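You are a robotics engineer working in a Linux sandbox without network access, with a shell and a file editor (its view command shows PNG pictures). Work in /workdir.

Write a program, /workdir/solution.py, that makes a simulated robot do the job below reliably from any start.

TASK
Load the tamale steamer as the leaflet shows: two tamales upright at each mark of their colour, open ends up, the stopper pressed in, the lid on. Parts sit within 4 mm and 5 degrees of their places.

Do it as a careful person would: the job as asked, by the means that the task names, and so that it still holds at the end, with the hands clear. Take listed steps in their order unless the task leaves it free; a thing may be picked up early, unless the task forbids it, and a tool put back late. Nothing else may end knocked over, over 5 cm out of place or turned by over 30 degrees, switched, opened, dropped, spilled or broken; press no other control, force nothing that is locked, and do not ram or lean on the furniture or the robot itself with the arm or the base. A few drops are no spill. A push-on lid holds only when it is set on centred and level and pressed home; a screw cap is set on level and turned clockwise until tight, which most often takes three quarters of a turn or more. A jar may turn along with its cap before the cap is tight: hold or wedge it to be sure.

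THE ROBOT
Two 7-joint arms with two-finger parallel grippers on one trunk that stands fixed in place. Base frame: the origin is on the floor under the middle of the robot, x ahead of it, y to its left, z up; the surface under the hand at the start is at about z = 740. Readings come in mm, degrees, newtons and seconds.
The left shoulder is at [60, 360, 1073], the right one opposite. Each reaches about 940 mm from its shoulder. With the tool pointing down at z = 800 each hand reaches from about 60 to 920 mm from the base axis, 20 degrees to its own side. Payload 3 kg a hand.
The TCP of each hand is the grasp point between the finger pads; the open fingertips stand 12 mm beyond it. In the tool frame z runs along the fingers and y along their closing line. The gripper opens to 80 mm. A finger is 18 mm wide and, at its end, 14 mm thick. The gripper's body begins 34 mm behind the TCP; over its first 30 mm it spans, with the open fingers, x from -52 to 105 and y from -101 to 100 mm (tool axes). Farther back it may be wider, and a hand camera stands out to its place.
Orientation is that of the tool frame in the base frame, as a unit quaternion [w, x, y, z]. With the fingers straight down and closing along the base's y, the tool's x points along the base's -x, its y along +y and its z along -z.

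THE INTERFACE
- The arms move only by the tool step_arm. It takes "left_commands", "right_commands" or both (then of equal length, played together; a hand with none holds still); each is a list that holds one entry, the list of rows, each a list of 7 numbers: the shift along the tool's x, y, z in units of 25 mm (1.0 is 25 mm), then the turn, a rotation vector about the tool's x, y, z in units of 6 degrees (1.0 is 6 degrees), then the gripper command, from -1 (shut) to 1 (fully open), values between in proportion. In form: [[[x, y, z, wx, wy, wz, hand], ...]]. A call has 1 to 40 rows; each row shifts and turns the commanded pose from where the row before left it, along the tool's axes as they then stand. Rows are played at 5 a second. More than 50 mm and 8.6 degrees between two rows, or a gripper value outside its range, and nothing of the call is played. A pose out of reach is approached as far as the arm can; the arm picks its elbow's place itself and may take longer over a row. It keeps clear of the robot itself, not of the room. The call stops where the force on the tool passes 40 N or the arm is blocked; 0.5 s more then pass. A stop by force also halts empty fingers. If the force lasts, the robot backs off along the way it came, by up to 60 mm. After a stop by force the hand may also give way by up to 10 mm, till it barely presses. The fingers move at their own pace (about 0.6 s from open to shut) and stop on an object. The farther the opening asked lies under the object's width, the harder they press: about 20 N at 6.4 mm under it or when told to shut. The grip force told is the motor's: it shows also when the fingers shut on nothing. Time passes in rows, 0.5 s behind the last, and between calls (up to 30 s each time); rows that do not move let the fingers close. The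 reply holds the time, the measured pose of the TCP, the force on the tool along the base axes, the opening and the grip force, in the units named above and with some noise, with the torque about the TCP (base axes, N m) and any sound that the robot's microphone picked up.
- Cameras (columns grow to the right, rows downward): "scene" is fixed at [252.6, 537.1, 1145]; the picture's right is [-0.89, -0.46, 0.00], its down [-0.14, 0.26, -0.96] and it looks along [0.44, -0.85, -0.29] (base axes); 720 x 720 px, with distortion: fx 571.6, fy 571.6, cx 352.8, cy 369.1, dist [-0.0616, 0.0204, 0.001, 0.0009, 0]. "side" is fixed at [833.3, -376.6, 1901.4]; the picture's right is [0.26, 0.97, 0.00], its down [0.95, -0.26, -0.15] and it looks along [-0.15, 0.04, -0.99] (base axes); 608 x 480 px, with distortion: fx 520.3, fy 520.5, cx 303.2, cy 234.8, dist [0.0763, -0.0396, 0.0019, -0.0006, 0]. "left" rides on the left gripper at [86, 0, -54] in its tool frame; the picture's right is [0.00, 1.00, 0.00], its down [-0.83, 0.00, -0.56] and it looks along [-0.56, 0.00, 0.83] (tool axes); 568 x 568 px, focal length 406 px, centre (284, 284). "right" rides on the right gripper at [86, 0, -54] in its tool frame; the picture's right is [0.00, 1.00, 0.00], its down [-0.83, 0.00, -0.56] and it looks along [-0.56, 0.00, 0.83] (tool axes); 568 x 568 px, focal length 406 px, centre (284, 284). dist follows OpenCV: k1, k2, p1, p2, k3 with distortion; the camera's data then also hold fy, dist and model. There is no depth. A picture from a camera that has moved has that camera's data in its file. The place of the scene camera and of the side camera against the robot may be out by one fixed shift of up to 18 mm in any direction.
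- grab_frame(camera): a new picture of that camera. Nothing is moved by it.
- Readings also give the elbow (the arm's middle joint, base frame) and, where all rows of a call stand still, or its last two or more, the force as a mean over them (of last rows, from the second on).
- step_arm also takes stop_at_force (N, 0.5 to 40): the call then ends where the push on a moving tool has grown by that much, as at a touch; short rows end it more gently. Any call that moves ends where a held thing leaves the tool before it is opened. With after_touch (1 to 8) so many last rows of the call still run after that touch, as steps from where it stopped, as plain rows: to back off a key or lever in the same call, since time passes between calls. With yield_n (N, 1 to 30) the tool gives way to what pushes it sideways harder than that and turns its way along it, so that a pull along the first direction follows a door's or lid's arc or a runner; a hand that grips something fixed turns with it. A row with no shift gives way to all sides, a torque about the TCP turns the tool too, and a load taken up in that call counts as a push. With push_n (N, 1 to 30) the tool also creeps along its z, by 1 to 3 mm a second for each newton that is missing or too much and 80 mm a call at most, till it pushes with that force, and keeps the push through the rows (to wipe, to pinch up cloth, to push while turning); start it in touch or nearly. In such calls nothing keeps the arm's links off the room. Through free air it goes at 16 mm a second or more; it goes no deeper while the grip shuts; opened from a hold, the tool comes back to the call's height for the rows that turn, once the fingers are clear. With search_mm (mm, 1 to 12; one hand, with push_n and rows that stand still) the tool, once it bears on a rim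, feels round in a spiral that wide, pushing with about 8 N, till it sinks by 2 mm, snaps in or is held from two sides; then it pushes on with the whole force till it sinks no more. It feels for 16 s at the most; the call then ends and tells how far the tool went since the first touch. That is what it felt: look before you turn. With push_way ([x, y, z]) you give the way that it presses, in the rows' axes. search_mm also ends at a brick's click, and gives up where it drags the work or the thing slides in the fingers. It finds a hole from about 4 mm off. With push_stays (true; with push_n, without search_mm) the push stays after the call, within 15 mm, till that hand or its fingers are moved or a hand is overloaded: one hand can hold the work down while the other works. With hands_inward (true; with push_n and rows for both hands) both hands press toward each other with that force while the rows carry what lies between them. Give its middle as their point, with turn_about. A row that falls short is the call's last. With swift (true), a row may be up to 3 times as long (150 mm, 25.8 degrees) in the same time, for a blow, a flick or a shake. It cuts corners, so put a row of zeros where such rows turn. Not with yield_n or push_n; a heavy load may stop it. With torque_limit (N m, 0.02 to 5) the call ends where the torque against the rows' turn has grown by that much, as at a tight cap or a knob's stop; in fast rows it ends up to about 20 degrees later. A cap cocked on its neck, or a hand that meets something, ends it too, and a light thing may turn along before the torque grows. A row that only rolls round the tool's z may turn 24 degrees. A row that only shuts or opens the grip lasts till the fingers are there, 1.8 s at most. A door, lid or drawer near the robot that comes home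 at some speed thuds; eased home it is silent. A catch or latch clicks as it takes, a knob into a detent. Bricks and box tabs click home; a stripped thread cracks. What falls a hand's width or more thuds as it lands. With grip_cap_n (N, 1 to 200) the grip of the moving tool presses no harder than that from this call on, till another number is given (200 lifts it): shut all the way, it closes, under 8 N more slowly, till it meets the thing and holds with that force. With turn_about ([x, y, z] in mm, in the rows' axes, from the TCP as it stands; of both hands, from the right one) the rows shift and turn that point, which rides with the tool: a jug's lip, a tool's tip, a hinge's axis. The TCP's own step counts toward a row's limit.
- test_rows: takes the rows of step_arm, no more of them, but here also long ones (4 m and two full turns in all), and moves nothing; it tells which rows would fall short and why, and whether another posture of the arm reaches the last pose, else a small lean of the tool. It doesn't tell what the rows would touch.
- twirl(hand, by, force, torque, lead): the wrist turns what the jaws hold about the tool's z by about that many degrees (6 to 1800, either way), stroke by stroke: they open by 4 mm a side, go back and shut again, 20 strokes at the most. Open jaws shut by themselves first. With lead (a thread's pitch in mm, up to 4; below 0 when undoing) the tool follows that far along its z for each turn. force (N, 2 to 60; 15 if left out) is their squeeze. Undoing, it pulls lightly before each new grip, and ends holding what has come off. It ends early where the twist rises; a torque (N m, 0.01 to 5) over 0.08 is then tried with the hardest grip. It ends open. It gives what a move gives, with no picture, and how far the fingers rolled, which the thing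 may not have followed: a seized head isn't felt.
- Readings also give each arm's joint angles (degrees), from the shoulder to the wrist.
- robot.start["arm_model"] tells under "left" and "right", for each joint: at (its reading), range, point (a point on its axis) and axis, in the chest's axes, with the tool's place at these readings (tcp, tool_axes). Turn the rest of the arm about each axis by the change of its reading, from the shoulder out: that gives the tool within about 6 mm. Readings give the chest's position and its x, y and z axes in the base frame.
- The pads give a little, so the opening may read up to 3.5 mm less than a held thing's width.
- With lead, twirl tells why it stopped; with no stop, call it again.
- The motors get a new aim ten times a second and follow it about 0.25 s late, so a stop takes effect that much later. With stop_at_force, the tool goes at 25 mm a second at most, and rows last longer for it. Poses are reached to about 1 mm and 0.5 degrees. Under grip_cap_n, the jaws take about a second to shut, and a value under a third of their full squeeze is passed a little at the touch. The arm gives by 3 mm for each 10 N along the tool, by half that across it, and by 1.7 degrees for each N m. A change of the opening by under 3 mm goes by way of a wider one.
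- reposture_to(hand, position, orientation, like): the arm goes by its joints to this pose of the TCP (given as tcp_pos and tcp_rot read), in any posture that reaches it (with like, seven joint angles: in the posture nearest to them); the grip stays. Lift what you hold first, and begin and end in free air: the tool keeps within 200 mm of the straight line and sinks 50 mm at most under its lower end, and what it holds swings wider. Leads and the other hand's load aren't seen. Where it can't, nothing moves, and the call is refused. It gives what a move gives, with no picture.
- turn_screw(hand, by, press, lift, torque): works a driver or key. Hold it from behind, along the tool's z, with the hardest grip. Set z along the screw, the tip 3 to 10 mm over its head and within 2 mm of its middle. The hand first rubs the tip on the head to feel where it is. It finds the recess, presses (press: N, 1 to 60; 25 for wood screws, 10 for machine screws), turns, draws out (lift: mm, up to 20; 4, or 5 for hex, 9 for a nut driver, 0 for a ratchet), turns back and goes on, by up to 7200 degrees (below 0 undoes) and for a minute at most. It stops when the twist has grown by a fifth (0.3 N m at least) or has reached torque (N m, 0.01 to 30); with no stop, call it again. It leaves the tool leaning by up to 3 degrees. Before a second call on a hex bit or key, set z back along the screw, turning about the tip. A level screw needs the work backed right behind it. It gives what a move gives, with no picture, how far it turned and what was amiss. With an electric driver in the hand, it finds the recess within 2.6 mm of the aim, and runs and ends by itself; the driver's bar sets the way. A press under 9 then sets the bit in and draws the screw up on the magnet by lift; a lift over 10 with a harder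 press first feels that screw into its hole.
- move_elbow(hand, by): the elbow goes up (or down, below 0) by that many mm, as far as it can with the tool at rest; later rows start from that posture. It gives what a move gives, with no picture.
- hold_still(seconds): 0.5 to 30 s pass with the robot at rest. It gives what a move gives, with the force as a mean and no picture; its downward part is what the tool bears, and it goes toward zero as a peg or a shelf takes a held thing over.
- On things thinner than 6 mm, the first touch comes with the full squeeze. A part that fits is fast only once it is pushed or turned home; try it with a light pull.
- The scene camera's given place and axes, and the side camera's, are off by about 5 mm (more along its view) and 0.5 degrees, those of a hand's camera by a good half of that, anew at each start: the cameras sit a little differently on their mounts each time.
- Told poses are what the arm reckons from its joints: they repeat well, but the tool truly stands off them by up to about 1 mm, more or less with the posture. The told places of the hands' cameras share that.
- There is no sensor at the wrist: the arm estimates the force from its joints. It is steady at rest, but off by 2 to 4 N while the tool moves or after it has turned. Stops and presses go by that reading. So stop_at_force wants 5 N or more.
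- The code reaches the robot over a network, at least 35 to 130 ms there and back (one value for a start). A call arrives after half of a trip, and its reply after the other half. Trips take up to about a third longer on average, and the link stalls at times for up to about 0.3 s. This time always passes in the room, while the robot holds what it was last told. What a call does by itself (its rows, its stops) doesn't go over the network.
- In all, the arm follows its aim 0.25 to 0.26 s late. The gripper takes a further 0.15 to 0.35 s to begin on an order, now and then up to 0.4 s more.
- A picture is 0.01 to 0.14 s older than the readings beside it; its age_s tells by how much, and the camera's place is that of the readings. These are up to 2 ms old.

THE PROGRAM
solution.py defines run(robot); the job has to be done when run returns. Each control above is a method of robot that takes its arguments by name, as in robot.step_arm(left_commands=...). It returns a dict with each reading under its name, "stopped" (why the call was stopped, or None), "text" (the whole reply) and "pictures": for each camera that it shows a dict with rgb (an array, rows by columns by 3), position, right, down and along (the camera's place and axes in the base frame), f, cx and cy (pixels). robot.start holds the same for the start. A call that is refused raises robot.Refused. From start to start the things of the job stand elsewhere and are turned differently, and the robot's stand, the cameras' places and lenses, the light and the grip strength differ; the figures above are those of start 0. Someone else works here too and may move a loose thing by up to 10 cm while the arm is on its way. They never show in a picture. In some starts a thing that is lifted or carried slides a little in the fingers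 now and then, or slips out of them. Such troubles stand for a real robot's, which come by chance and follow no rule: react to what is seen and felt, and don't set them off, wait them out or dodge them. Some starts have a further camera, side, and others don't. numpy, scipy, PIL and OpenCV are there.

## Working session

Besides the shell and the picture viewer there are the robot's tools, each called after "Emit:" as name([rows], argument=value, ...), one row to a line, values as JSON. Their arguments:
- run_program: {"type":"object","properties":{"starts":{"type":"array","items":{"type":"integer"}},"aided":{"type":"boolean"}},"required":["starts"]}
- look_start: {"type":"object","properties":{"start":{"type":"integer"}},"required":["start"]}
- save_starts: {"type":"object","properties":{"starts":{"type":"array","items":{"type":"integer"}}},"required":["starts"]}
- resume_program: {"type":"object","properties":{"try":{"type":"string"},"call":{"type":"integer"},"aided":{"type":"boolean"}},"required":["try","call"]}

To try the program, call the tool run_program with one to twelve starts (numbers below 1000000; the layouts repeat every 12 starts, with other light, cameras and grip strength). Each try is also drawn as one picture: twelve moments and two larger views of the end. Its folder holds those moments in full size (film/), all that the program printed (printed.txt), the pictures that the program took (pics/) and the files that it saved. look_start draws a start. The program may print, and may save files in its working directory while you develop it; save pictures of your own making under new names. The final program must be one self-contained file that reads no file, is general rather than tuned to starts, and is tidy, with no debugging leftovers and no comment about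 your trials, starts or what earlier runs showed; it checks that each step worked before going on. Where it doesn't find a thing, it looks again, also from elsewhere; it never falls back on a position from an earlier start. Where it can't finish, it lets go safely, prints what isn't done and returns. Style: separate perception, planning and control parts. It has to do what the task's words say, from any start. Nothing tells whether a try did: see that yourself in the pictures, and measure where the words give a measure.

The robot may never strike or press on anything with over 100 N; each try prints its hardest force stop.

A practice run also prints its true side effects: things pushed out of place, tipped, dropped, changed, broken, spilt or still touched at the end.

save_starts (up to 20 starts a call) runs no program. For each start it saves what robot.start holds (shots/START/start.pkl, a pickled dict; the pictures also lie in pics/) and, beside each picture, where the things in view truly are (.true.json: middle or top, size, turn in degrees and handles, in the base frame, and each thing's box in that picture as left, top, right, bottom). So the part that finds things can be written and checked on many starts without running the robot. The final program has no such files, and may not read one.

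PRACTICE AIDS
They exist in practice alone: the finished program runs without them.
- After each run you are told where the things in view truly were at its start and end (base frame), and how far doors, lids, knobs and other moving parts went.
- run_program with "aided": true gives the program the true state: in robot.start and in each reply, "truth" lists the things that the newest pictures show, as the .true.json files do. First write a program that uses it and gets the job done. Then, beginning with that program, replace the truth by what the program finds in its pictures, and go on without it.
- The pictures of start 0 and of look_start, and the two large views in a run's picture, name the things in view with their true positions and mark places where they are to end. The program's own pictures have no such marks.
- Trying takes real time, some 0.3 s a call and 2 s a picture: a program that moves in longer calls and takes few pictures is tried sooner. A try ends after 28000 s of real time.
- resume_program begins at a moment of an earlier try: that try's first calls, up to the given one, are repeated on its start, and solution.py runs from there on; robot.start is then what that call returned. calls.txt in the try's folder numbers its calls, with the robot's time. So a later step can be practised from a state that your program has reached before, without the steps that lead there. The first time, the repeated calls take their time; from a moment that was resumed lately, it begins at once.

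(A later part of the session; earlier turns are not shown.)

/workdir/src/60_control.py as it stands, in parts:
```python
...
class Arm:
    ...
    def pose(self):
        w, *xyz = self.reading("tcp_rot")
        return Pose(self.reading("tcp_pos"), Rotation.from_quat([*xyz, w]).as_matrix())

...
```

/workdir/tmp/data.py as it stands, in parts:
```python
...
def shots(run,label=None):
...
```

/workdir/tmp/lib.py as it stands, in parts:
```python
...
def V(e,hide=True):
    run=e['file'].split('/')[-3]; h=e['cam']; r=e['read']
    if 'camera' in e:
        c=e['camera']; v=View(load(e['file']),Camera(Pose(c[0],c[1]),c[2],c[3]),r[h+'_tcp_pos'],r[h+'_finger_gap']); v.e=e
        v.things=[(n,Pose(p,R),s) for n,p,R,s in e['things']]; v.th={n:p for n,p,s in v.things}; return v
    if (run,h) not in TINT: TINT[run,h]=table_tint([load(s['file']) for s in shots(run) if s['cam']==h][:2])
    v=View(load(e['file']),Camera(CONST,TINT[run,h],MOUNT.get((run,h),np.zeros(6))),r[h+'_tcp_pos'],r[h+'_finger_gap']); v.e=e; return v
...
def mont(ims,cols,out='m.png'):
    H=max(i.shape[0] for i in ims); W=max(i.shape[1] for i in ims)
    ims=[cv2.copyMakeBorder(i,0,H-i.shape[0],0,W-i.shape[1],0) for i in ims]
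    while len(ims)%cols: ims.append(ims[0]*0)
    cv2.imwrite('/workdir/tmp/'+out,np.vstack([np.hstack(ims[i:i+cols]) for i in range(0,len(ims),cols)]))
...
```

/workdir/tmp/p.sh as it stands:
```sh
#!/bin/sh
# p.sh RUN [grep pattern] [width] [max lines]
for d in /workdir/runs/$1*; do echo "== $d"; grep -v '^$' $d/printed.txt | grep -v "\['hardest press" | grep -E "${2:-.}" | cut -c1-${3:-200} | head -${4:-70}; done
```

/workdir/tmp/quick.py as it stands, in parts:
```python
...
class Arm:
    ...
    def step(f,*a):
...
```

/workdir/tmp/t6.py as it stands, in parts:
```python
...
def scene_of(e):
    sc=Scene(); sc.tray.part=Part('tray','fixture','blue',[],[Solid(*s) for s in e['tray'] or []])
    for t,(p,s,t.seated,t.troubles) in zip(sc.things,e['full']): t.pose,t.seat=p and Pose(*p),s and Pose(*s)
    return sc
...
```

Emit:
run_program(starts=[61,63,65,66,67,70], aided=true)

```text
start 61: the program ran to its end; ended at 1401 s after 723 calls; force stops 0; side effects: none; picture: runs/034_start61/film.png
truly, at the start (base frame, mm): steaming rack middle [504.0, -83.0, 769.0], turned 167.0 degrees; wide divider middle [804.0, 154.0, 788.0], turned 12.0 degrees; narrow divider middle [794.0, 201.0, 788.0], turned 12.0 degrees; banana leaf tamale middle [616.0, -446.0, 760.0], turned -104.0 degrees; banana leaf tamale middle [721.0, -552.0, 760.0], turned -108.0 degrees; corn husk tamale middle [597.0, -513.0, 760.0], turned -105.0 degrees; corn husk tamale middle [559.0, -648.0, 760.0], turned -107.0 degrees; banana leaf tamale middle [578.0, -579.0, 760.0], turned -104.0 degrees; banana leaf tamale middle [684.0, -684.0, 760.0], turned -108.0 degrees; corn husk tamale middle [741.0, -483.0, 760.0], turned -105.0 degrees; corn husk tamale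 middle [703.0, -617.0, 760.0], turned -107.0 degrees; steamer lid middle [872.0, -7.0, 766.0], turned -93.0 degrees; filler stopper middle [476.0, -312.0, 754.0], turned 87.0 degrees; cone strainer middle [160.0, -645.0, 765.0], turned -180.0 degrees; steamer pot middle [747.0, -240.0, 820.0], turned -90.0 degrees; tamale tray middle [649.0, -565.0, 746.0], turned -106.0 degrees
truly, at the end (base frame, mm): steaming rack middle [764.0, -240.0, 773.0], turned 177.0 degrees; wide divider middle [764.0, -240.0, 816.0], turned -90.0 degrees; narrow divider middle [764.0, -239.0, 816.0], turned 0.0 degrees; banana leaf tamale middle [707.0, -215.0, 828.0], turned 137.0 degrees; banana leaf tamale middle [823.0, -264.0, 828.0], turned 136.0 degrees; corn husk tamale middle [789.0, -181.0, 828.0], turned -136.0 degrees; corn husk tamale middle [741.0, -298.0, 828.0], turned 45.0 degrees; banana leaf tamale middle [740.0, -180.0, 828.0], turned 134.0 degrees; banana leaf tamale middle [789.0, -298.0, 828.0], turned 136.0 degrees; corn husk tamale middle [823.0, -215.0, 828.0], turned 45.0 degrees; corn husk tamale middle [707.0, -264.0, 828.0], turned 45.0 degrees; steamer lid middle [765.0, -240.0, 918.0], turned -109.0 degrees; filler stopper middle [639.0, -240.0, 792.0], turned 28.0 degrees; crank nut middle [545.0, 380.0, 748.0], turned -90.0 degrees; mill crank middle [547.0, 493.0, 777.0], turned -87.0 degrees; corn hopper middle [650.0, 370.0, 767.0], turned -90.0 degrees

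start 63: the program ran to its end; ended at 2034 s after 1010 calls; force stops 0; side effects: ts tamale3 was dropped, not set down; ts lid was dropped, not set down; ts wide was dropped, not set down; ts rack was dropped, not set down; picture: runs/034_start63/film.png
truly, at the start (base frame, mm): steaming rack middle [656.0, 21.0, 769.0], turned -88.0 degrees; wide divider middle [696.0, 153.0, 788.0], turned -3.0 degrees; narrow divider middle [699.0, 201.0, 788.0], turned -3.0 degrees; banana leaf tamale middle [609.0, -453.0, 760.0], turned -100.0 degrees; banana leaf tamale middle [721.0, -551.0, 760.0], turned -104.0 degrees; corn husk tamale middle [595.0, -521.0, 760.0], turned -101.0 degrees; corn husk tamale middle [565.0, -658.0, 760.0], turned -103.0 degrees; banana leaf tamale middle [580.0, -588.0, 760.0], turned -100.0 degrees; banana leaf tamale middle [692.0, -686.0, 760.0], turned -104.0 degrees; corn husk tamale middle [736.0, -481.0, 760.0], turned -101.0 degrees; corn husk tamale middle [707.0, -617.0, 760.0], turned -103.0 degrees; steamer lid middle [872.0, -5.0, 766.0], turned -95.0 degrees; filler stopper middle [515.0, -203.0, 754.0], turned -104.0 degrees; cone strainer middle [160.0, -645.0, 765.0], turned -180.0 degrees; tamale tray middle [650.0, -569.0, 746.0], turned -102.0 degrees; juice funnel middle [150.0, -795.0, 771.0], turned -180.0 degrees
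truly, at the end (base frame, mm): steaming rack middle [792.0, -244.0, 773.0], turned -80.0 degrees; wide divider middle [792.0, -244.0, 816.0], turned -91.0 degrees; narrow divider middle [792.0, -243.0, 816.0], turned 179.0 degrees; banana leaf tamale middle [731.0, -218.0, 828.0], turned 135.0 degrees; banana leaf tamale middle [847.0, -269.0, 828.0], turned 135.0 degrees; corn husk tamale middle [817.0, -185.0, 828.0], turned 45.0 degrees; corn husk tamale middle [560.0, -220.0, 792.0], turned -140.0 degrees; banana leaf tamale middle [766.0, -185.0, 828.0], turned 134.0 degrees; banana leaf tamale middle [441.0, -219.0, 792.0], turned -26.0 degrees; corn husk tamale middle [849.0, -219.0, 828.0], turned 44.0 degrees; corn husk tamale middle [765.0, -301.0, 828.0], turned 44.0 degrees; steamer lid middle [500.0, -59.0, 766.0], turned 135.0 degrees; filler stopper middle [667.0, -241.0, 792.0], turned 164.0 degrees; crank nut middle [545.0, 380.0, 748.0], turned -90.0 degrees; corn hopper middle [650.0, 370.0, 767.0], turned -90.0 degrees

start 65: the program ran to its end; ended at 1779 s after 882 calls; force stops 0; side effects: ts wide was dropped, not set down; ts lid was dropped, not set down; ts tamale7 was dropped, not set down; picture: runs/034_start65/film.png
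truly, at the start (base frame, mm): steaming rack middle [538.0, 71.0, 769.0], turned 43.0 degrees; wide divider middle [785.0, 145.0, 788.0], turned -1.0 degrees; narrow divider middle [786.0, 193.0, 788.0], turned -1.0 degrees; banana leaf tamale middle [611.0, -485.0, 760.0], turned -85.0 degrees; banana leaf tamale middle [745.0, -552.0, 760.0], turned -89.0 degrees; corn husk tamale middle [615.0, -555.0, 760.0], turned -86.0 degrees; corn husk tamale middle [621.0, -694.0, 760.0], turned -88.0 degrees; banana leaf tamale middle [618.0, -623.0, 760.0], turned -85.0 degrees; banana leaf tamale middle [751.0, -689.0, 760.0], turned -89.0 degrees; corn husk tamale middle [741.0, -480.0, 760.0], turned -86.0 degrees; corn husk tamale middle [748.0, -620.0, 760.0], turned -88.0 degrees; steamer lid middle [881.0, -14.0, 766.0], turned -92.0 degrees; filler stopper middle [545.0, -223.0, 754.0], turned 56.0 degrees; cone strainer middle [160.0, -645.0, 765.0], turned -180.0 degrees; steamer pot middle [747.0, -240.0, 820.0], turned -90.0 degrees
truly, at the end (base frame, mm): steaming rack middle [766.0, -240.0, 773.0], turned 54.0 degrees; wide divider middle [766.0, -239.0, 816.0], turned 90.0 degrees; narrow divider middle [766.0, -239.0, 816.0], turned 180.0 degrees; banana leaf tamale middle [708.0, -215.0, 828.0], turned 137.0 degrees; banana leaf tamale middle [741.0, -182.0, 828.0], turned 136.0 degrees; corn husk tamale middle [824.0, -215.0, 828.0], turned -134.0 degrees; corn husk tamale middle [710.0, -263.0, 828.0], turned 45.0 degrees; banana leaf tamale middle [823.0, -264.0, 828.0], turned -45.0 degrees; banana leaf tamale middle [791.0, -298.0, 828.0], turned -45.0 degrees; corn husk tamale middle [791.0, -182.0, 828.0], turned 45.0 degrees; corn husk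 tamale middle [742.0, -297.0, 828.0], turned 46.0 degrees; steamer lid middle [767.0, -239.0, 918.0], turned -93.0 degrees; filler stopper middle [640.0, -239.0, 792.0], turned -25.0 degrees; crank nut middle [545.0, 380.0, 748.0], turned -90.0 degrees; mill crank middle [547.0, 493.0, 777.0], turned -87.0 degrees; corn hopper middle [650.0, 370.0, 767.0], turned -90.0 degrees

start 66: the program ran to its end; ended at 1904 s after 923 calls; force stops 0; side effects: ts tamale7 was dropped, not set down; ts tamale1 was dropped, not set down; ts rack was dropped, not set down; ts tamale6 was dropped, not set down; ts tamale4 was dropped, not set down; ts tamale0 was dropped, not set down; picture: runs/034_start66/film.png
truly, at the start (base frame, mm): steaming rack middle [441.0, -23.0, 769.0], turned 9.0 degrees; wide divider middle [777.0, 141.0, 788.0], turned -5.0 degrees; narrow divider middle [781.0, 189.0, 788.0], turned -5.0 degrees; banana leaf tamale middle [621.0, -455.0, 760.0], turned -115.0 degrees; banana leaf tamale middle [704.0, -578.0, 760.0], turned -119.0 degrees; corn husk tamale middle [590.0, -517.0, 760.0], turned -116.0 degrees; corn husk tamale middle [526.0, -642.0, 760.0], turned -118.0 degrees; banana leaf tamale middle [559.0, -578.0, 760.0], turned -115.0 degrees; banana leaf tamale middle [642.0, -701.0, 760.0], turned -119.0 degrees; corn husk tamale middle [737.0, -514.0, 760.0], turned -116.0 degrees; corn husk tamale middle [674.0, -639.0, 760.0], turned -118.0 degrees; steamer lid middle [833.0, 1.0, 766.0], turned -88.0 degrees; filler stopper middle [549.0, -209.0, 754.0], turned 165.0 degrees; cone strainer middle [160.0, -645.0, 765.0], turned -180.0 degrees; tamale tray middle [631.0, -578.0, 746.0], turned -117.0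 degrees; juice funnel middle [150.0, -795.0, 771.0], turned -180.0 degrees
truly, at the end (base frame, mm): steaming rack middle [765.0, -240.0, 773.0], turned 20.0 degrees; wide divider middle [765.0, -239.0, 816.0], turned -90.0 degrees; narrow divider middle [766.0, -238.0, 816.0], turned -180.0 degrees; banana leaf tamale middle [708.0, -216.0, 828.0], turned 135.0 degrees; banana leaf tamale middle [824.0, -264.0, 828.0], turned -44.0 degrees; corn husk tamale middle [790.0, -181.0, 828.0], turned 45.0 degrees; corn husk tamale middle [742.0, -297.0, 828.0], turned 45.0 degrees; banana leaf tamale middle [742.0, -186.0, 828.0], turned 134.0 degrees; banana leaf tamale middle [791.0, -297.0, 828.0], turned 136.0 degrees; corn husk tamale middle [824.0, -215.0, 828.0], turned -135.0 degrees; corn husk tamale middle [708.0, -264.0, 828.0], turned 45.0 degrees; steamer lid middle [766.0, -239.0, 918.0], turned -112.0 degrees; filler stopper middle [640.0, -239.0, 792.0], turned 86.0 degrees; crank nut middle [545.0, 380.0, 748.0], turned -90.0 degrees; corn hopper middle [650.0, 370.0, 767.0], turned -90.0 degrees; feed worm middle [685.0, 490.0, 765.0], turned -90.0 degrees

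start 67: the program ran to its end; ended at 334 s after 185 calls; force stops 0; side effects: none; picture: runs/034_start67/film.png
truly, at the start (base frame, mm): steaming rack middle [655.0, -5.0, 769.0], turned -90.0 degrees; wide divider middle [660.0, 131.0, 788.0], turned 12.0 degrees; narrow divider middle [650.0, 178.0, 788.0], turned 12.0 degrees; banana leaf tamale middle [574.0, -448.0, 760.0], turned -82.0 degrees; banana leaf tamale middle [710.0, -507.0, 760.0], turned -86.0 degrees; corn husk tamale middle [581.0, -517.0, 760.0], turned -83.0 degrees; corn husk tamale middle [594.0, -657.0, 760.0], turned -85.0 degrees; banana leaf tamale middle [587.0, -585.0, 760.0], turned -82.0 degrees; banana leaf tamale middle [724.0, -645.0, 760.0], turned -86.0 degrees; corn husk tamale middle [703.0, -436.0, 760.0], turned -83.0 degrees; corn husk tamale middle [717.0, -575.0, 760.0], turned -85.0 degrees; steamer lid middle [878.0, 7.0, 766.0], turned -88.0 degrees; filler stopper middle [525.0, -73.0, 754.0], turned -61.0 degrees; tamale tray middle [648.0, -546.0, 746.0], turned -84.0 degrees; divider holder middle [655.0, 154.0, 751.0], turned 12.0 degrees; steamer pot middle [747.0, -240.0, 820.0], turned -90.0 degrees
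truly, at the end (base frame, mm): steaming rack middle [766.0, -240.0, 773.0], turned -87.0 degrees; wide divider middle [461.0, -159.0, 741.0], turned -60.0 degrees; narrow divider middle [625.0, 103.0, 788.0], turned -29.0 degrees; banana leaf tamale middle [574.0, -448.0, 760.0], turned -82.0 degrees; banana leaf tamale middle [710.0, -507.0, 760.0], turned -86.0 degrees; corn husk tamale middle [581.0, -517.0, 760.0], turned -83.0 degrees; corn husk tamale middle [594.0, -657.0, 760.0], turned -85.0 degrees; banana leaf tamale middle [587.0, -585.0, 760.0], turned -82.0 degrees; banana leaf tamale middle [724.0, -645.0, 760.0], turned -86.0 degrees; corn husk tamale middle [703.0, -436.0, 760.0], turned -83.0 degrees; corn husk tamale middle [717.0, -575.0, 760.0], turned -85.0 degrees; steamer lid middle [878.0, 7.0, 766.0], turned -88.0 degrees; filler stopper middle [640.0, -240.0, 792.0], turned -162.0 degrees; corn hopper middle [650.0, 370.0, 767.0], turned -90.0 degrees; tamale tray middle [648.0, -546.0, 746.0], turned -84.0 degrees

start 70: the program ran to its end; ended at 754 s after 352 calls; force stops 0; side effects: none; picture: runs/034_start70/film.png
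truly, at the start (base frame, mm): steaming rack middle [434.0, -112.0, 769.0], turned -22.0 degrees; wide divider middle [789.0, 161.0, 788.0], turned 25.0 degrees; narrow divider middle [769.0, 205.0, 788.0], turned 25.0 degrees; banana leaf tamale middle [610.0, -431.0, 760.0], turned -87.0 degrees; banana leaf tamale middle [741.0, -502.0, 760.0], turned -91.0 degrees; corn husk tamale middle [611.0, -501.0, 760.0], turned -88.0 degrees; corn husk tamale middle [613.0, -641.0, 760.0], turned -90.0 degrees; banana leaf tamale middle [612.0, -569.0, 760.0], turned -87.0 degrees; banana leaf tamale middle [743.0, -640.0, 760.0], turned -91.0 degrees; corn husk tamale middle [740.0, -430.0, 760.0], turned -88.0 degrees; corn husk tamale middle [742.0, -570.0, 760.0], turned -90.0 degrees; steamer lid middle [861.0, -11.0, 766.0], turned -86.0 degrees; filler stopper middle [586.0, -175.0, 754.0], turned 82.0 degrees; cone strainer middle [160.0, -645.0, 765.0], turned -180.0 degrees; tamale tray middle [676.0, -536.0, 746.0], turned -89.0 degrees
truly, at the end (base frame, mm): steaming rack middle [765.0, -239.0, 773.0], turned 91.0 degrees; wide divider middle [760.0, -240.0, 816.0], turned -91.0 degrees; narrow divider middle [769.0, 205.0, 788.0], turned 25.0 degrees; banana leaf tamale middle [610.0, -431.0, 760.0], turned -87.0 degrees; banana leaf tamale middle [741.0, -502.0, 760.0], turned -91.0 degrees; corn husk tamale middle [611.0, -501.0, 760.0], turned -88.0 degrees; corn husk tamale middle [613.0, -641.0, 760.0], turned -90.0 degrees; banana leaf tamale middle [612.0, -569.0, 760.0], turned -87.0 degrees; banana leaf tamale middle [743.0, -640.0, 760.0], turned -91.0 degrees; corn husk tamale middle [740.0, -430.0, 760.0], turned -88.0 degrees; corn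 husk tamale middle [742.0, -570.0, 760.0], turned -90.0 degrees; steamer lid middle [861.0, -11.0, 766.0], turned -86.0 degrees; filler stopper middle [639.0, -238.0, 792.0], turned 41.0 degrees; crank nut middle [545.0, 380.0, 748.0], turned -90.0 degrees; mill crank middle [547.0, 493.0, 777.0], turned -87.0 degrees; corn hopper middle [650.0, 370.0, 767.0], turned -90.0 degrees
```

```bash
cd /workdir/tmp; ./p.sh 034_start67 . 150 400 | sed -n '8,40p'; ./p.sh 034_start70 . 150 400 | grep -A28 'STEP wide'
```

```text
  [57 100] locate rack [650.7  -2.2 770. ] yaw 2 tilt 0.0 err [-0.3  0.8  1. ] (-90.0 0) score 1.00
  [66 115] FAKE DROP [764.2, -239.9, 986.5]
Loading the rack: it slipped out of the right hand.
  [71 124] judge rack False [-0.1  0.3  6.7] [-0.1 -0.1 -0. ] sup 0.90 pot [ 765.1 -239.6  741.3] -0.3  0.5 ERR [ 137.6 -206.8  161.8] (111.0 162)
  [79 142] locate rack [603.4  15.2 771.3] yaw -93 tilt 162.0 err [-0.6  0.2  2.3] (111.0 162) score 0.87
  [92 169] grip rack [518.9 -10.5 955.8] yaw 180 tilt 91.0 err [-0.1  0.5  0.8] (0.0 90) [ 3.3 78.9 -4.6] sup 0.99
  [101 185] grip rack [ 764.8 -239.4  953.9] yaw 122 tilt 0.2 err [-0.2  0.6 -0.1] (-87.0 0) [ 0.   0.  56.6] sup 0.92
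  [110 208] judge rack True [-0.4  0.1  6.8] [-0.4  0.5  0. ] sup 0.79 pot [ 764.6 -239.4  739.8] -0.3  0.7 ERR [-1.5  1.   6.6] (-87.0 0)
  [110 208] STEP wide divider 2 
Loading the wide divider: the wide divider can't be made out in the hand.
Loading the wide divider: the wide divider can't be made out in the hand.
Loading the wide divider: the wide divider can't be made out in the hand.
Loading the wide divider: the wide divider can't be made out in the hand.
Loading the wide divider: the wide divider can't be made out in the hand.
Loading the wide divider: the wide divider can't be made out in the hand.
Loading the wide divider: the wide divider can't be made out in the hand.
Loading the wide divider: the wide divider can't be made out in the hand.
Loading the wide divider: the wide divider can't be made out in the hand.
  [172 312] felt [461.4   7.  831.4] left 17.7 yaw -60 pitch 28 open 1
  [175 317] felt [378.3 -10.6 830.7] left 17.0 yaw -40 pitch 28 open 1
  [178 320] felt [460.3 -72.2 830.7] left 16.9 yaw -60 pitch 28 open 1
  [182 326] !! step_arm left [439.2, 88.8, 976.7] [-1.0, -1.6, 0.6] [ -11.   12.   52.  121.  164.  -33. -169.] ['left hand out of reach, approached a
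  [183 327] !! step_arm left [439.2, 89.2, 977.6] [-0.8, -1.9, 1.4] [ -11.   12.   52.  121.  164.  -33. -170.] ['left hand out of reach, approached a
Not in place: wide divider, narrow divider, banana leaf tamale, banana leaf tamale, banana leaf tamale, banana leaf tamale, corn husk tamale, corn hus
  [97 170] STEP wide divider 2 
  [117 208] FAKE DROP [763.7, -256.4, 1000.0]
Loading the wide divider: it slipped out of the right hand.
  [122 219] judge wide d False [1.9 0.8 0.4] [0.  0.  1.3] sup 0.20 pot [ 764.9 -239.9  740.9] -1.0  0.4 ERR [-30.   49.2 142.2] (-91.0 91)
  [129 234] askew 60 0.60 (array([891.3, 561.9, 797.3]), 16)
  [129 234] locate wide d [891.3 561.9 797.3] yaw -127 tilt 16.4 ERR [131.3 801.9 -18.7] (-91.0 91) score 0.53
Loading the wide divider: the fingers closed to 0 mm, not on the wide divider.
  [143 264] askew 200 0.00 None
  [143 264] search wide divider
  [166 312] askew 60 0.00 None
  [172 326] askew 60 0.00 None
  [180 346] askew 60 0.77 (array([ 551.4, -578.2,  792.2]), 16)
  [180 346] locate wide d [ 551.4 -578.2  792.2] yaw 92 tilt 15.6 ERR [-208.6 -338.2  -23.8] (-91.0 91) score 0.73
Loading the wide divider: the fingers closed to 0 mm, not on the wide divider.
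  [196 377] askew 60 0.00 None
  [208 403] askew 60 0.00 None
Loading the wide divider: it can't be made out.
  [221 430] askew 60 0.00 None
  [227 444] askew 60 0.00 None
  [235 466] askew 60 0.00 None
  [241 483] askew 200 0.00 None
  [241 483] search wide divider
Loading the wide divider: it can't be made out.
  [253 514] askew 60 0.00 None
  [263 534] askew 60 0.00 None
  [263 534] locate wide d [ 637.3 -634.9  786.5] yaw 0 tilt 0.0 ERR [-122.7 -394.9  -29.5] (-91.0 91) score 0.56
Loading the wide divider: the fingers closed to 0 mm, not on the wide divider.
  [280 568] askew 60 0.00 None
  [288 588] askew 60 0.00 None
```

```bash
cd /workdir/tmp && cat > show.py <<'EOF'
from t6 import *
run=sys.argv[1]; E=shots(run); ims=[]
for a in sys.argv[2].split(','):
    lo,hi=(a.split('-')*2)[:2]
    for e in E:
        if int(lo)<=e['n']<=int(hi):
            sc=float(sys.argv[3]) if len(sys.argv)>3 else .6
            im=cv2.resize(V(e).rgb[...,::-1].astype(np.uint8),None,fx=sc,fy=sc,interpolation=cv2.INTER_AREA); cv2.putText(im,'%d %s %s'%(e['n'],e['cam'][0],e['label'][:12]),(4,14),0,.5,(0,255,255),1); ims.append(im)
mont(ims,int(sys.argv[4]) if len(sys.argv)>4 else 4)
EOF
python show.py 034_start67 0-3,111-135
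```

```text
(no output)
```

View /workdir/tmp/m.png

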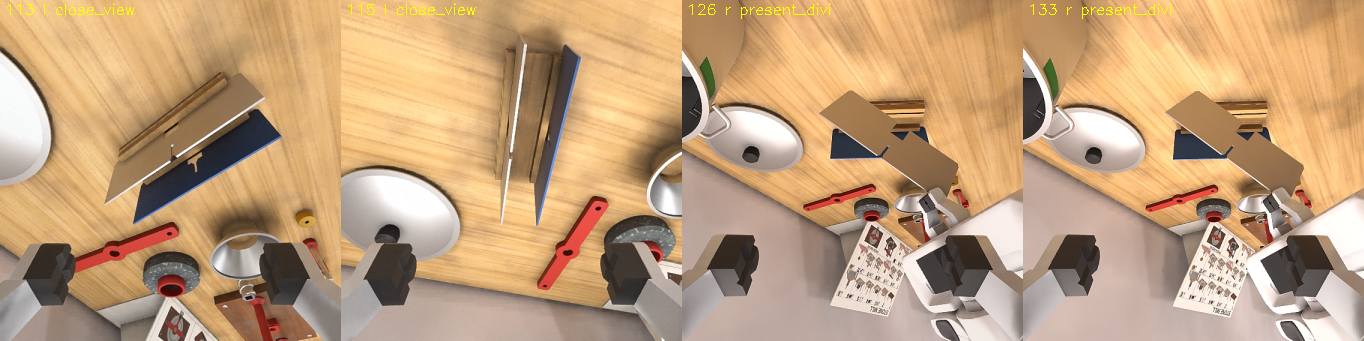

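```bash
cd /workdir/tmp && python - <<'EOF'
from t6 import *
for e in shots('034_start67'):
    if e['n'] in(5,113,115,126,133) or 50<e['n']<113: print(e['n'],e['label'],[(t['name'][:9],t['centre'],t['yaw'],t['tilt']) for t in e['truth'] if 'divider' in t['name']],e['read']['left_tcp_pos'] if e['n']>112 else '')
e=[e for e in shots('034_start67') if e['n']==126][0]; sc=scene_of(e); print(sc.wide.pose.p,sc.wide.pose.yaw,sc.wide.pose.tilt,sc.narrow.pose.p,sc.holder.pose.p)
EOF
sed -n '115,126p' ../runs/034_start67/calls.txt
```

```text
55 close_view [('wide divi', [660.0, 131.0, 788.0], 12.0, 0), ('narrow di', [650.0, 178.0, 788.0], 12.0, 0), ('divider h', [655.0, 154.0, 751.0], 12.0, 0)] 
57 close_view [('wide divi', [660.0, 131.0, 788.0], 12.0, 0), ('narrow di', [650.0, 178.0, 788.0], 12.0, 0), ('divider h', [655.0, 154.0, 751.0], 12.0, 0)] 
71 look_into_pot [('wide divi', [658.0, 134.0, 788.0], 10.0, 2), ('narrow di', [650.0, 179.0, 788.0], 10.0, 2)] 
73 close_view [('wide divi', [658.0, 134.0, 788.0], 10.0, 2), ('narrow di', [650.0, 179.0, 788.0], 10.0, 2)] 
75 close_view [('wide divi', [658.0, 134.0, 788.0], 10.0, 2), ('narrow di', [650.0, 179.0, 788.0], 10.0, 2)] 
77 close_view [('wide divi', [658.0, 134.0, 788.0], 10.0, 2), ('narrow di', [650.0, 179.0, 788.0], 10.0, 2), ('divider h', [654.0, 157.0, 751.0], 10.0, 0)] 
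79 close_view [('wide divi', [658.0, 134.0, 788.0], 10.0, 2), ('narrow di', [650.0, 179.0, 788.0], 10.0, 2), ('divider h', [654.0, 157.0, 751.0], 10.0, 0)] 
90 present_disc [('wide divi', [658.0, 134.0, 788.0], 10.0, 2), ('narrow di', [650.0, 179.0, 788.0], 10.0, 2), ('divider h', [654.0, 157.0, 751.0], 10.0, 0)] 
92 present_disc [('wide divi', [658.0, 134.0, 788.0], 10.0, 2), ('narrow di', [650.0, 179.0, 788.0], 10.0, 2), ('divider h', [654.0, 157.0, 751.0], 10.0, 0)] 
100 view_from_the_side [('wide divi', [658.0, 134.0, 788.0], 10.0, 2), ('narrow di', [650.0, 179.0, 788.0], 10.0, 2), ('divider h', [654.0, 157.0, 751.0], 10.0, 0)] 
101 lower_into_pot [('wide divi', [658.0, 134.0, 788.0], 10.0, 2), ('narrow di', [650.0, 179.0, 788.0], 10.0, 2), ('divider h', [654.0, 157.0, 751.0], 10.0, 0)] 
110 look_into_pot [('wide divi', [658.0, 134.0, 788.0], 10.0, 2), ('narrow di', [650.0, 179.0, 788.0], 10.0, 2)] 
113 close_view [('wide divi', [658.0, 134.0, 788.0], 10.0, 2), ('narrow di', [650.0, 179.0, 788.0], 10.0, 2), ('divider h', [654.0, 157.0, 751.0], 10.0, 0)] [644.4, 100.2, 975.3]
115 close_view [('wide divi', [658.0, 134.0, 788.0], 10.0, 2), ('narrow di', [650.0, 179.0, 788.0], 10.0, 2), ('divider h', [654.0, 157.0, 751.0], 10.0, 0)] [625.9, 125.5, 975.2]
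126 present_divider [('wide divi', [568.0, 16.0, 880.0], -50.0, 32), ('narrow di', [625.0, 103.0, 788.0], -29.0, 2), ('divider h', [614.0, 83.0, 751.0], -29.0, 0)] [539.7, 49.8, 966.7]
133 present_divider [('wide divi', [566.0, 19.0, 877.0], -49.0, 34), ('narrow di', [625.0, 103.0, 788.0], -29.0, 2), ('divider h', [614.0, 83.0, 751.0], -29.0, 0)] [539.2, 49.8, 965.8]
[590.97  -9.12 941.65] -49.72220041610079 0.5351765753258496 [650.51 177.02 788.37] [655.35 154.11 740.  ]
115 217.5 s grab_frame
116 219.1 s step_arm
117 221.8 s step_arm
118 222.7 s step_arm
119 223.7 s step_arm
120 224.6 s step_arm
121 225.5 s step_arm
122 226.7 s step_arm
123 228.0 s step_arm
124 230.8 s step_arm
125 233.5 s step_arm
126 233.6 s grab_frame
```

```bash
cd /workdir/tmp && python show.py 034_start70 118-143 .62
```

```text
(no output)
```

View /workdir/tmp/m.png

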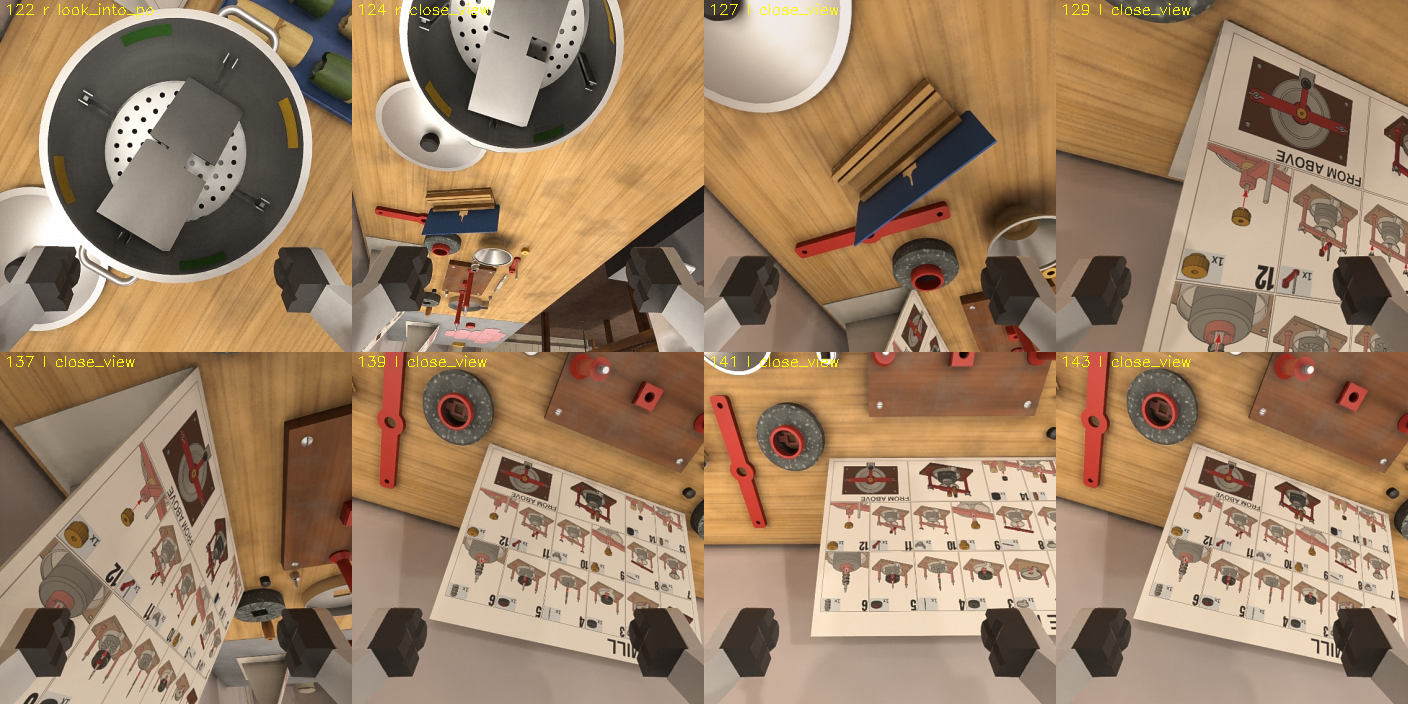

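```bash
cd /workdir/tmp && python - <<'EOF'
import glob,re
n=0
for f in sorted(glob.glob('../runs/0*/printed.txt')):
    L=[l.strip() for l in open(f) if l.strip()]; step=''
    n+=any('lid' in l for l in L)
    for i,l in enumerate(L):
        if 'STEP' in l: step=l
        if '!!' in l and ('left the tool' in l or 'thud' in l) and not any('FAKE' in x for x in L[max(0,i-1):i]):
            print(f.split('/')[2],step[:34],'|',re.sub(r'\] \[.*\[\'',' ',l)[:120])
print(n)
EOF
./p.sh 034_start63 . 150 400 | grep -A70 'STEP lid' | cut -c1-140 | grep -v 'judge .* True' | head -60
```

```text
007_start0  | !! 789.8 [ 499.8 -170.   820.8] ['stopped in row 19 (right hand): the held thing left the tool; the commanded pose is no
011_start0 [13 26] STEP stopper | [24 44] !! step_arm right [542.2, -234.5, 834.2 stopped in row 9 (right hand): the held thing left the tool; the command
011_start0 [44 77] STEP rack | [54 93] !! step_arm right [759.5, -275.4, 949.2 stopped in row 12 (right hand): the held thing left the tool; the comman
011_start21 [45 76] STEP rack | [77 140] !! step_arm right [500.0, -60.1, 833.9 heard: thud', 'stopped in row 13 (right hand): the held thing left the t
011_start21 [45 76] STEP rack | [134 253] !! step_arm right [598.4, -127.4, 946.8 stopped in row 8 (right hand): the held thing left the tool; the comma
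012_start21 [46 78] STEP rack | [55 92] !! step_arm right [616.3, -180.6, 980.4 heard: thud', 'stopped in row 12 (right hand): the held thing left the t
013_start21 [134 243] STEP banana leaf tamale  | [158 284] !! step_arm right [503.7, -59.5, 829.4 stopped in row 13 (right hand): the held thing left the tool; the comma
013_start21 [360 666] STEP banana leaf tamale  | [383 709] !! step_arm right [505.3, -52.0, 812.4 stopped in row 4 (right hand): the held thing left the tool; the comman
013_start21 [422 788] STEP banana leaf tamale  | [490 926] !! step_arm right [604.1, -187.4, 1020.4 heard: thud', 'stopped in row 9 (right hand): the held thing left the
014_start21 [377 685] STEP corn husk tamale 2 | [386 704] !! step_arm right [501.0, -58.3, 830.2 heard: thud', 'stopped in row 19 (right hand): the held thing left the 
014_start21 [430 786] STEP corn husk tamale 3 | [436 799] !! step_arm right [704.1, -618.3, 822.6 stopped in row 4 (right hand): the held thing left the tool; the comma
014_start21 [430 786] STEP corn husk tamale 3 | [465 847] !! step_arm right [502.9, -62.4, 835.6 stopped in row 16 (right hand): the held thing left the tool; the comma
014_start21 [430 786] STEP corn husk tamale 3 | [498 912] !! step_arm right [500.1, -59.2, 886.5 stopped in row 1 (right hand): the held thing left the tool; the comman
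017_start21 [264 492] STEP banana leaf tamale | [274 512] !! step_arm right [720.7, -552.8, 816.9 stopped in row 4 (right hand): the held thing left the tool; the comma
017_start21 [398 747] STEP corn husk tamale | [421 795] !! step_arm right [502.1, -61.7, 837.1 stopped in row 16 (right hand): the held thing left the tool; the comma
017_start21 [579 1108] STEP corn husk tamale | [602 1156] !! step_arm right [503.0, -63.5, 835.1 stopped in row 15 (right hand): the held thing left the tool; the comm
019_start21 [268 514] STEP banana leaf tamale | [278 535] !! step_arm right [660.4, -679.3, 817.3 stopped in row 4 (right hand): the held thing left the tool; the comma
023_start4 [290 529] STEP banana leaf tamale | [300 553] !! step_arm right [502.2, -57.8, 816.5 stopped in row 18 (right hand): the held thing left the tool; the comma
023_start4 [303 559] STEP banana leaf tamale  | [316 583] !! step_arm right [504.0, -103.6, 827.0 stopped in row 15 (right hand): the held thing left the tool; the comm
023_start7 [168 299] STEP banana leaf tamale  | [177 318] !! step_arm right [499.8, -60.5, 797.5 stopped in row 8 (right hand): the held thing left the tool; the comman
023_start7 [180 323] STEP banana leaf tamale  | [204 374] !! step_arm right [658.9, -202.4, 1019.8 heard: thud', 'stopped in row 15 (right hand): the held thing left th
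027_start48 [148 281] STEP banana leaf tamale  | [198 385] !! step_arm right [564.1, -207.8, 1015.3 heard: thud', 'stopped in row 13 (right hand): the held thing left th
027_start48 [283 541] STEP banana leaf tamale  | [296 567] !! step_arm right [567.2, -398.1, 834.0 stopped in row 10 (right hand): the held thing left the tool; the comm
027_start51 [254 458] STEP banana leaf tamale  | [267 485] !! step_arm right [500.4, -57.2, 821.7 stopped in row 19 (right hand): the held thing left the tool; the comma
027_start51 [438 796] STEP corn husk tamale 8 | [467 848] !! step_arm right [504.9, -51.4, 809.1 stopped in row 1 (right hand): the held thing left the tool; the comman
027_start52 [252 462] STEP banana leaf tamale  | [262 484] !! step_arm right [700.1, -552.2, 825.9 stopped in row 2 (right hand): the held thing left the tool; the comma
027_start52 [325 598] STEP banana leaf tamale  | [350 649] !! step_arm right [504.8, -50.9, 809.6 stopped in row 4 (right hand): the held thing left the tool; the comman
027_start52 [325 598] STEP banana leaf tamale  | [383 717] !! step_arm right [616.6, -159.1, 1033.2 heard: thud', 'stopped in row 10 (right hand): the held thing left th
027_start52 [556 1060] STEP corn husk tamale 8 | [600 1152] !! step_arm right [661.5, -220.7, 1033.6 heard: thud', 'stopped in row 12 (right hand): the held thing left t
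027_start59 [656 1415] STEP corn husk tamale 1 | [666 1438] !! step_arm right [505.9, -81.3, 796.8 stopped in row 17 (right hand): the held thing left the tool; the comm
031_start107 [181 340] STEP banana leaf tamale  | [222 421] !! step_arm right [647.9, -134.4, 1032.4 heard: thud', 'stopped in row 12 (right hand): the held thing left th
54
  [806 1557] STEP lid 12 
  [810 1566] drag lid [870.8  -4.9 764.4] yaw -0 tilt 0.0 err [-1.2  0.1 -1.6] (-95.0 0)
  [849 1654] FAKE DROP [674.9, -180.4, 975.7]
Loading the lid: it slipped out of the right hand.
  [854 1664] judge lid False [ 0.7 -0.6 -2. ] [0.1 0.1 0. ] sup 0.75 pot [ 763.9 -239.6  739.8] 0.0  0.2 ERR [ 40.8 -29.9 156.2] (-126.0 0)
  [860 1673] locate lid [ 592.4 -122.   765.5] yaw -0 tilt 0.0 err [-0.6  0.  -0.5] (-126.0 0) score 1.00
  [871 1694] FAKE DROP [665.4, -220.7, 957.7]
Loading the lid: it slipped out of the right hand.
  [876 1702] judge lid False [ 0.2 -0.6 -2.3] [0.1 0.1 0. ] sup 0.84 pot [ 764.5 -239.7  740.1] 0.1  0.4 ERR [74.1 16.7 99.1] (-87.0 20)
  [884 1722] askew 200 1.00 (array([ 573.2, -207.4,  771.2]), 20)
  [888 1743] locate lid [ 565.6 -203.   795.9] yaw -56 tilt 19.8 err [-0.4  0.  -0.1] (-87.0 20) score 0.99
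Loading the lid: the pot isn't where it was.
  [911 1792] locate lid [499.  -60.1 765.4] yaw 54 tilt 0.5 err [-1.  -0.1 -0.6] (24.0 0) score 0.99
  [915 1797] judge banana False [-1.9 -3.8  0. ] [0.  0.  1.7] sup 0.92 pot [ 792.4 -242.8  740.9] -1.1  0.0 err [-0.3  0.6  0.9] (135.0 0)
  [915 1797] judge banana False [2.9 4.3 0. ] [ 0.  0. -1.] sup 0.90 pot [ 792.4 -242.8  740.9] -1.1  0.0 err [-1.1  0.8  0.9] (135.0 0)
  [915 1797] judge corn h False [ 1.9 -4.2  0. ] [ 0.   0.  -0.3] sup 0.93 pot [ 792.4 -242.8  740.9] -1.1  0.0 err [-1.2  0.5  0.9] (43.0 0
  [928 1821] STEP banana leaf tamale 4 2
  [932 1835] judge banana False [-2.  -3.8  0. ] [0.  0.  2.3] sup 0.96 pot [ 792.2 -243.   739.8] -1.1  0.0 err [-0.6  0.5 -0.2] (135.0 0)
  [941 1862] STEP banana leaf tamale 7 
  [943 1864] judge banana False [3.  4.3 0. ] [ 0.   0.  -0.5] sup 0.92 pot [ 792.  -243.3  739.8] -1.3  0.0 err [-0.4  0.6 -0.2] (135.0 0)
  [945 1870] felt [ 729.8 -216.5  911.3] left 32.5 yaw 63 pitch 0 open 49
Loading the banana leaf tamale: the fingers met something on their way down.
  [947 1876] STEP corn husk tamale 10 2
  [949 1881] judge corn h False [ 1.8 -4.2  0. ] [ 0.   0.  -0.4] sup 0.93 pot [ 791.8 -243.3  739.7] -1.3  0.0 err [-0.9  0.4 -0.3] (43.0 0
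  [961 1908] STEP banana leaf tamale 7 1
  [963 1912] judge banana False [3.  4.3 0. ] [ 0.   0.  -0.8] sup 0.90 pot [ 791.9 -243.2  740. ] -1.4  0.0 err [-0.5  0.8 -0. ] (135.0 0)
  [965 1918] felt [ 729.1 -216.8  911.4] left 32.4 yaw 63 pitch 0 open 49
Loading the banana leaf tamale: the fingers met something on their way down.
  [969 1927] judge banana False [2.9 4.2 0. ] [ 0.   0.  -1.1] sup 0.88 pot [ 792.  -242.9  740.2] -1.4  0.0 err [-0.3  1.1  0.2] (135.0 0)
  [971 1933] felt [ 729.2 -215.7  911.8] left 32.6 yaw 63 pitch 0 open 49
Loading the banana leaf tamale: the fingers met something on their way down.
  [975 1942] judge banana False [2.9 4.4 0. ] [ 0.  0. -1.] sup 0.89 pot [ 792.  -243.1  740. ] -1.4  0.0 err [-0.3  0.8 -0. ] (135.0 0)
  [977 1948] felt [ 725.6 -221.6  911.7] left 32.7 yaw 63 pitch 0 open 49
Loading the banana leaf tamale: the fingers met something on their way down.
  [981 1957] judge banana False [2.9 4.3 0. ] [ 0.   0.  -1.2] sup 0.84 pot [ 792.2 -243.   740. ] -1.4  0.0 err [-0.   0.9 -0. ] (135.0 0)
  [983 1962] felt [ 725.9 -221.3  911.7] left 32.7 yaw 62 pitch 0 open 49
Loading the banana leaf tamale: the fingers met something on their way down.
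  [988 1977] judge banana False [2.9 4.3 0. ] [ 0.   0.  -1.2] sup 0.90 pot [ 791.8 -243.2  739.8] -1.3  0.0 err [-0.6  0.7 -0.2] (135.0 0)
  [990 1983] felt [ 731.3 -211.6  911.2] left 32.4 yaw 62 pitch 0 open 49
Loading the banana leaf tamale: the fingers met something on their way down.
  [994 1994] judge banana False [2.9 4.3 0. ] [ 0.   0.  -0.7] sup 0.90 pot [ 791.9 -243.   739.8] -1.4  0.0 err [-0.5  0.9 -0.2] (135.0 0)
  [996 2000] felt [ 731.5 -211.3  911.1] left 32.3 yaw 63 pitch 0 open 49
Loading the banana leaf tamale: the fingers met something on their way down.
  [1000 2009] judge banana False [2.9 4.2 0. ] [ 0.  0. -2.] sup 0.84 pot [ 792.  -243.3  739.9] -1.4  0.0 err [-0.2  0.7 -0.1] (135.0 0)
  [1002 2015] felt [ 728.7 -216.6  911.2] left 32.3 yaw 72 pitch 0 open 49
Loading the banana leaf tamale: the fingers met something on their way down.
  [1006 2024] judge banana False [2.9 4.3 0. ] [ 0.   0.  -1.4] sup 0.90 pot [ 791.7 -243.1  739.8] -1.4  0.0 err [-0.6  0.8 -0.2] (135.0 0)
  [1008 2030] felt [ 725.2 -220.8  911.3] left 32.5 yaw 52 pitch 0 open 48
Loading the banana leaf tamale: the fingers met something on their way down.
Not in place: banana leaf tamale, banana leaf tamale, corn husk tamale, lid.
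```

```bash
cd /workdir/tmp && ./p.sh 034_start66 . 150 400 | grep -A64 'STEP banana' | cut -c1-132 | head -64
```

```text
  [160 292] STEP banana leaf tamale 6 
  [202 383] FAKE DROP [707.6, -214.0, 1023.4]
  [202 383] !! step_arm right [707.6, -214.0, 1023.4] [-0.6, -0.7, -2.9] [  -8.   24.   24.   95.  -11.   63. -116.] ['heard: thud']
Loading the banana leaf tamale: it slipped out of the right hand.
  [206 393] judge banana False [-4.2 -1.8  0. ] [0.  0.  0.2] sup 0.92 pot [ 765.2 -238.2  740.6] 0.1  0.0 err [-0.4  1.4  0.6] (136
  [223 426] locate banana [501.1 -60.1 794.1] yaw 156 tilt 0.3 err [0.1 0.9 2.1] (156.0 0) score 0.85
  [231 440] grip banana [ 707.3 -214.8  973.6] yaw 135 tilt 0.5 err [0.3 0.2 0.6] (135.0 1) [-0.4  0.1 50.3] sup 0.81
  [249 466] judge banana True [-0.5  2.1  0. ] [ 0.   0.  -1.6] sup 0.90 pot [ 765.2 -238.1  740.9] 0.1  0.0 err [-0.8  1.4  0.9] (1
  [249 466] STEP banana leaf tamale 7 
  [296 561] FAKE DROP [740.1, -180.1, 1024.1]
  [296 561] !! step_arm right [740.1, -180.1, 1024.1] [-1.4, -0.2, -0.3] [ -10.   34.   32.   82.  -18.   69. -110.] ['heard: thud']
Loading the banana leaf tamale: it slipped out of the right hand.
  [300 571] judge banana False [-3.5  2.   0. ] [ 0.   0.  -0.2] sup 0.92 pot [ 765.2 -238.   740.6] 0.1  0.0 err [-0.3  1.9  0.6] (
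  [302 578] felt [ 736.7 -187.9  894.4] left 14.8 yaw -145 pitch 0 open 48
Loading the banana leaf tamale: the fingers met something on their way down.
  [306 592] judge banana False [-3.5  2.   0. ] [ 0.   0.  -0.4] sup 0.93 pot [ 765.4 -238.4  740.8] 0.1  0.0 err [-0.1  1.5  0.8] (
  [308 597] felt [ 742.6 -179.2  912. ] left 32.2 yaw 75 pitch 0 open 49
Loading the banana leaf tamale: the fingers met something on their way down.
  [313 612] judge banana True [-3.4  2.   0. ] [ 0.   0.  -0.3] sup 0.95 pot [ 764.9 -238.2  740.6] 0.1  0.0 err [-0.7  1.7  0.6] (1
  [313 612] STEP banana leaf tamale 5 
  [357 703] FAKE DROP [794.1, -244.1, 1033.2]
Loading the banana leaf tamale: it slipped out of the right hand.
  [361 713] judge banana False [-5.3  6.7  0. ] [ 0.   0.  -0.7] sup 0.25 pot [ 765.3 -238.5  740.6] 0.1  0.2 ERR [  5.7 -27.2 132.7
  [369 733] askew 200 0.71 (array([ 801.9, -272.7,  828.9]), 148)
  [381 776] askew 200 0.73 (array([ 802. , -272.5,  829. ]), 148)
  [385 794] locate banana [ 802.3 -270.5  828.3] yaw -132 tilt 150.0 err [0.3 2.5 0.3] (48.0 148) score 0.82
  [400 830] locate banana [499.3 -55.8 793. ] yaw 59 tilt 179.8 err [0.3 0.2 1. ] (-121.0 180) score 0.84
  [402 834] judge banana False [-3.5  1.9  0. ] [ 0.   0.  -0.2] sup 0.91 pot [ 765.4 -238.1  740.8] 0.2  0.0 err [-0.1  0.8  0.8] (
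  [413 854] STEP banana leaf tamale 7 3
  [417 869] judge banana True [-3.4  2.   0. ] [ 0.   0.  -0.7] sup 0.92 pot [ 765.2 -238.1  740.7] 0.2  0.0 err [-0.4  0.9  0.7] (1
  [417 869] STEP banana leaf tamale 5 1
  [421 882] locate banana [491.9 -55.3 757.3] yaw -115 tilt 90.0 err [-0.1  0.7  1.3] (-115.0 90) score 0.88
  [439 923] locate banana [498.9 -59.1 793.7] yaw 64 tilt 0.1 err [-0.1  0.9  1.7] (65.0 0) score 0.83
  [445 936] FAKE DROP [763.0, -225.2, 1035.4]
  [445 936] !! step_arm right [763.0, -225.2, 1035.4] [-0.6, -0.5, -2.1] [ -10.   35.   29.   78.  -18.   71. -102.] ['heard: thud']
Loading the banana leaf tamale: it slipped out of the right hand.
  [449 945] judge banana False [-8.6  0.7  0. ] [ 0.  0. -6.] sup 0.23 pot [ 765.4 -238.2  740.8] 0.2  0.5 ERR [  9.1  19.7 132.5] (
  [455 955] locate banana [684.3 -75.8 756.9] yaw -27 tilt 90.0 err [0.3 0.2 0.9] (153.0 90) score 0.86
  [472 983] locate banana [500.1 -60.6 757. ] yaw -30 tilt 89.9 err [0.1 0.4 1. ] (149.0 90) score 0.89
  [487 1019] locate banana [499.6 -59.2 793.6] yaw 64 tilt 0.1 err [0.6 0.8 1.6] (-115.0 0) score 0.79
  [497 1035] grip banana [ 822.6 -263.1  973.9] yaw 135 tilt 0.4 err [-0.4 -0.1  0.9] (-44.0 1) [ 0.3  0.2 51.7] sup 0.75
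  [510 1056] judge banana False [-3.5  2.   0. ] [ 0.   0.  -0.1] sup 0.93 pot [ 765.3 -238.1  740.6] 0.2  0.0 err [-0.2  1.8  0.6] 
  [510 1056] judge banana True [-0.   1.2  0. ] [0.  0.  0.5] sup 0.87 pot [ 765.3 -238.1  740.6] 0.2  0.0 err [0.1 1.5 0.6] (-44.0 
  [510 1056] STEP banana leaf tamale 7 3
  [512 1057] judge banana True [-3.4  2.   0. ] [0.  0.  0.1] sup 0.92 pot [ 765.3 -238.1  740.5] 0.1  0.0 err [-0.3  1.9  0.5] (134
  [512 1057] STEP banana leaf tamale 4 
  [564 1165] judge banana True [ 1. -1.  0.] [0.  0.  1.4] sup 0.92 pot [ 765.3 -238.   740.5] 0.2  0.0 err [-0.1  0.7  0.5] (136.0 
  [564 1165] STEP corn husk tamale 10 
  [628 1282] judge corn h True [0.3 1.6 0. ] [ 0.   0.  -0.8] sup 0.95 pot [ 765.3 -238.1  740.6] 0.1  0.0 err [-0.3  1.1  0.6] (45.
  [628 1282] STEP corn husk tamale 8 
  [640 1308] FAKE DROP [571.2, -333.0, 903.2]
  [640 1308] !! step_arm right [571.2, -333.0, 903.2] [-0.5, 0.0, 0.5] [-11.   9.  14. 135.  -4.  36.  -3.] ['heard: thud']
Loading the corn husk tamale: it slipped out of the right hand.
  [649 1323] locate corn h [ 654.6 -349.6  756.7] yaw -101 tilt 90.0 err [0.6 0.4 0.7] (79.0 90) score 0.92
  [662 1350] locate corn h [498.7 -61.5 756.8] yaw -30 tilt 89.9 err [-0.3  0.5  0.8] (150.0 90) score 0.93
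  [675 1378] locate corn h [499.  -59.2 793.4] yaw 65 tilt 0.2 err [0.  0.8 1.4] (-115.0 0) score 0.86
  [684 1392] grip corn h [ 823.  -213.6  972.6] yaw 45 tilt 0.5 err [0.  0.4 0.6] (-135.0 1) [-0.  -0.4 50.8] sup 0.86
  [696 1413] judge corn h True [ 0.4 -2.1  0. ] [0.  0.  0.9] sup 0.94 pot [ 765.4 -238.1  740.5] 0.2  0.0 err [-0.1  1.3  0.5] (-13
  [696 1413] STEP corn husk tamale 11 
  [762 1547] judge corn h True [-0.   2.4  0. ] [ 0.   0.  -0.4] sup 0.84 pot [ 765.3 -238.2  740.4] 0.1  0.0 err [-0.2  0.2  0.4] (
  [762 1547] STEP corn husk tamale 9 
  [775 1574] FAKE DROP [500.3, -240.8, 803.0]
Loading the corn husk tamale: it slipped out of the right hand.
  [784 1589] locate corn h [ 519.4 -346.6  757.2] yaw -74 tilt 90.0 err [0.4 0.4 1.2] (-74.0 90) score 0.91
```

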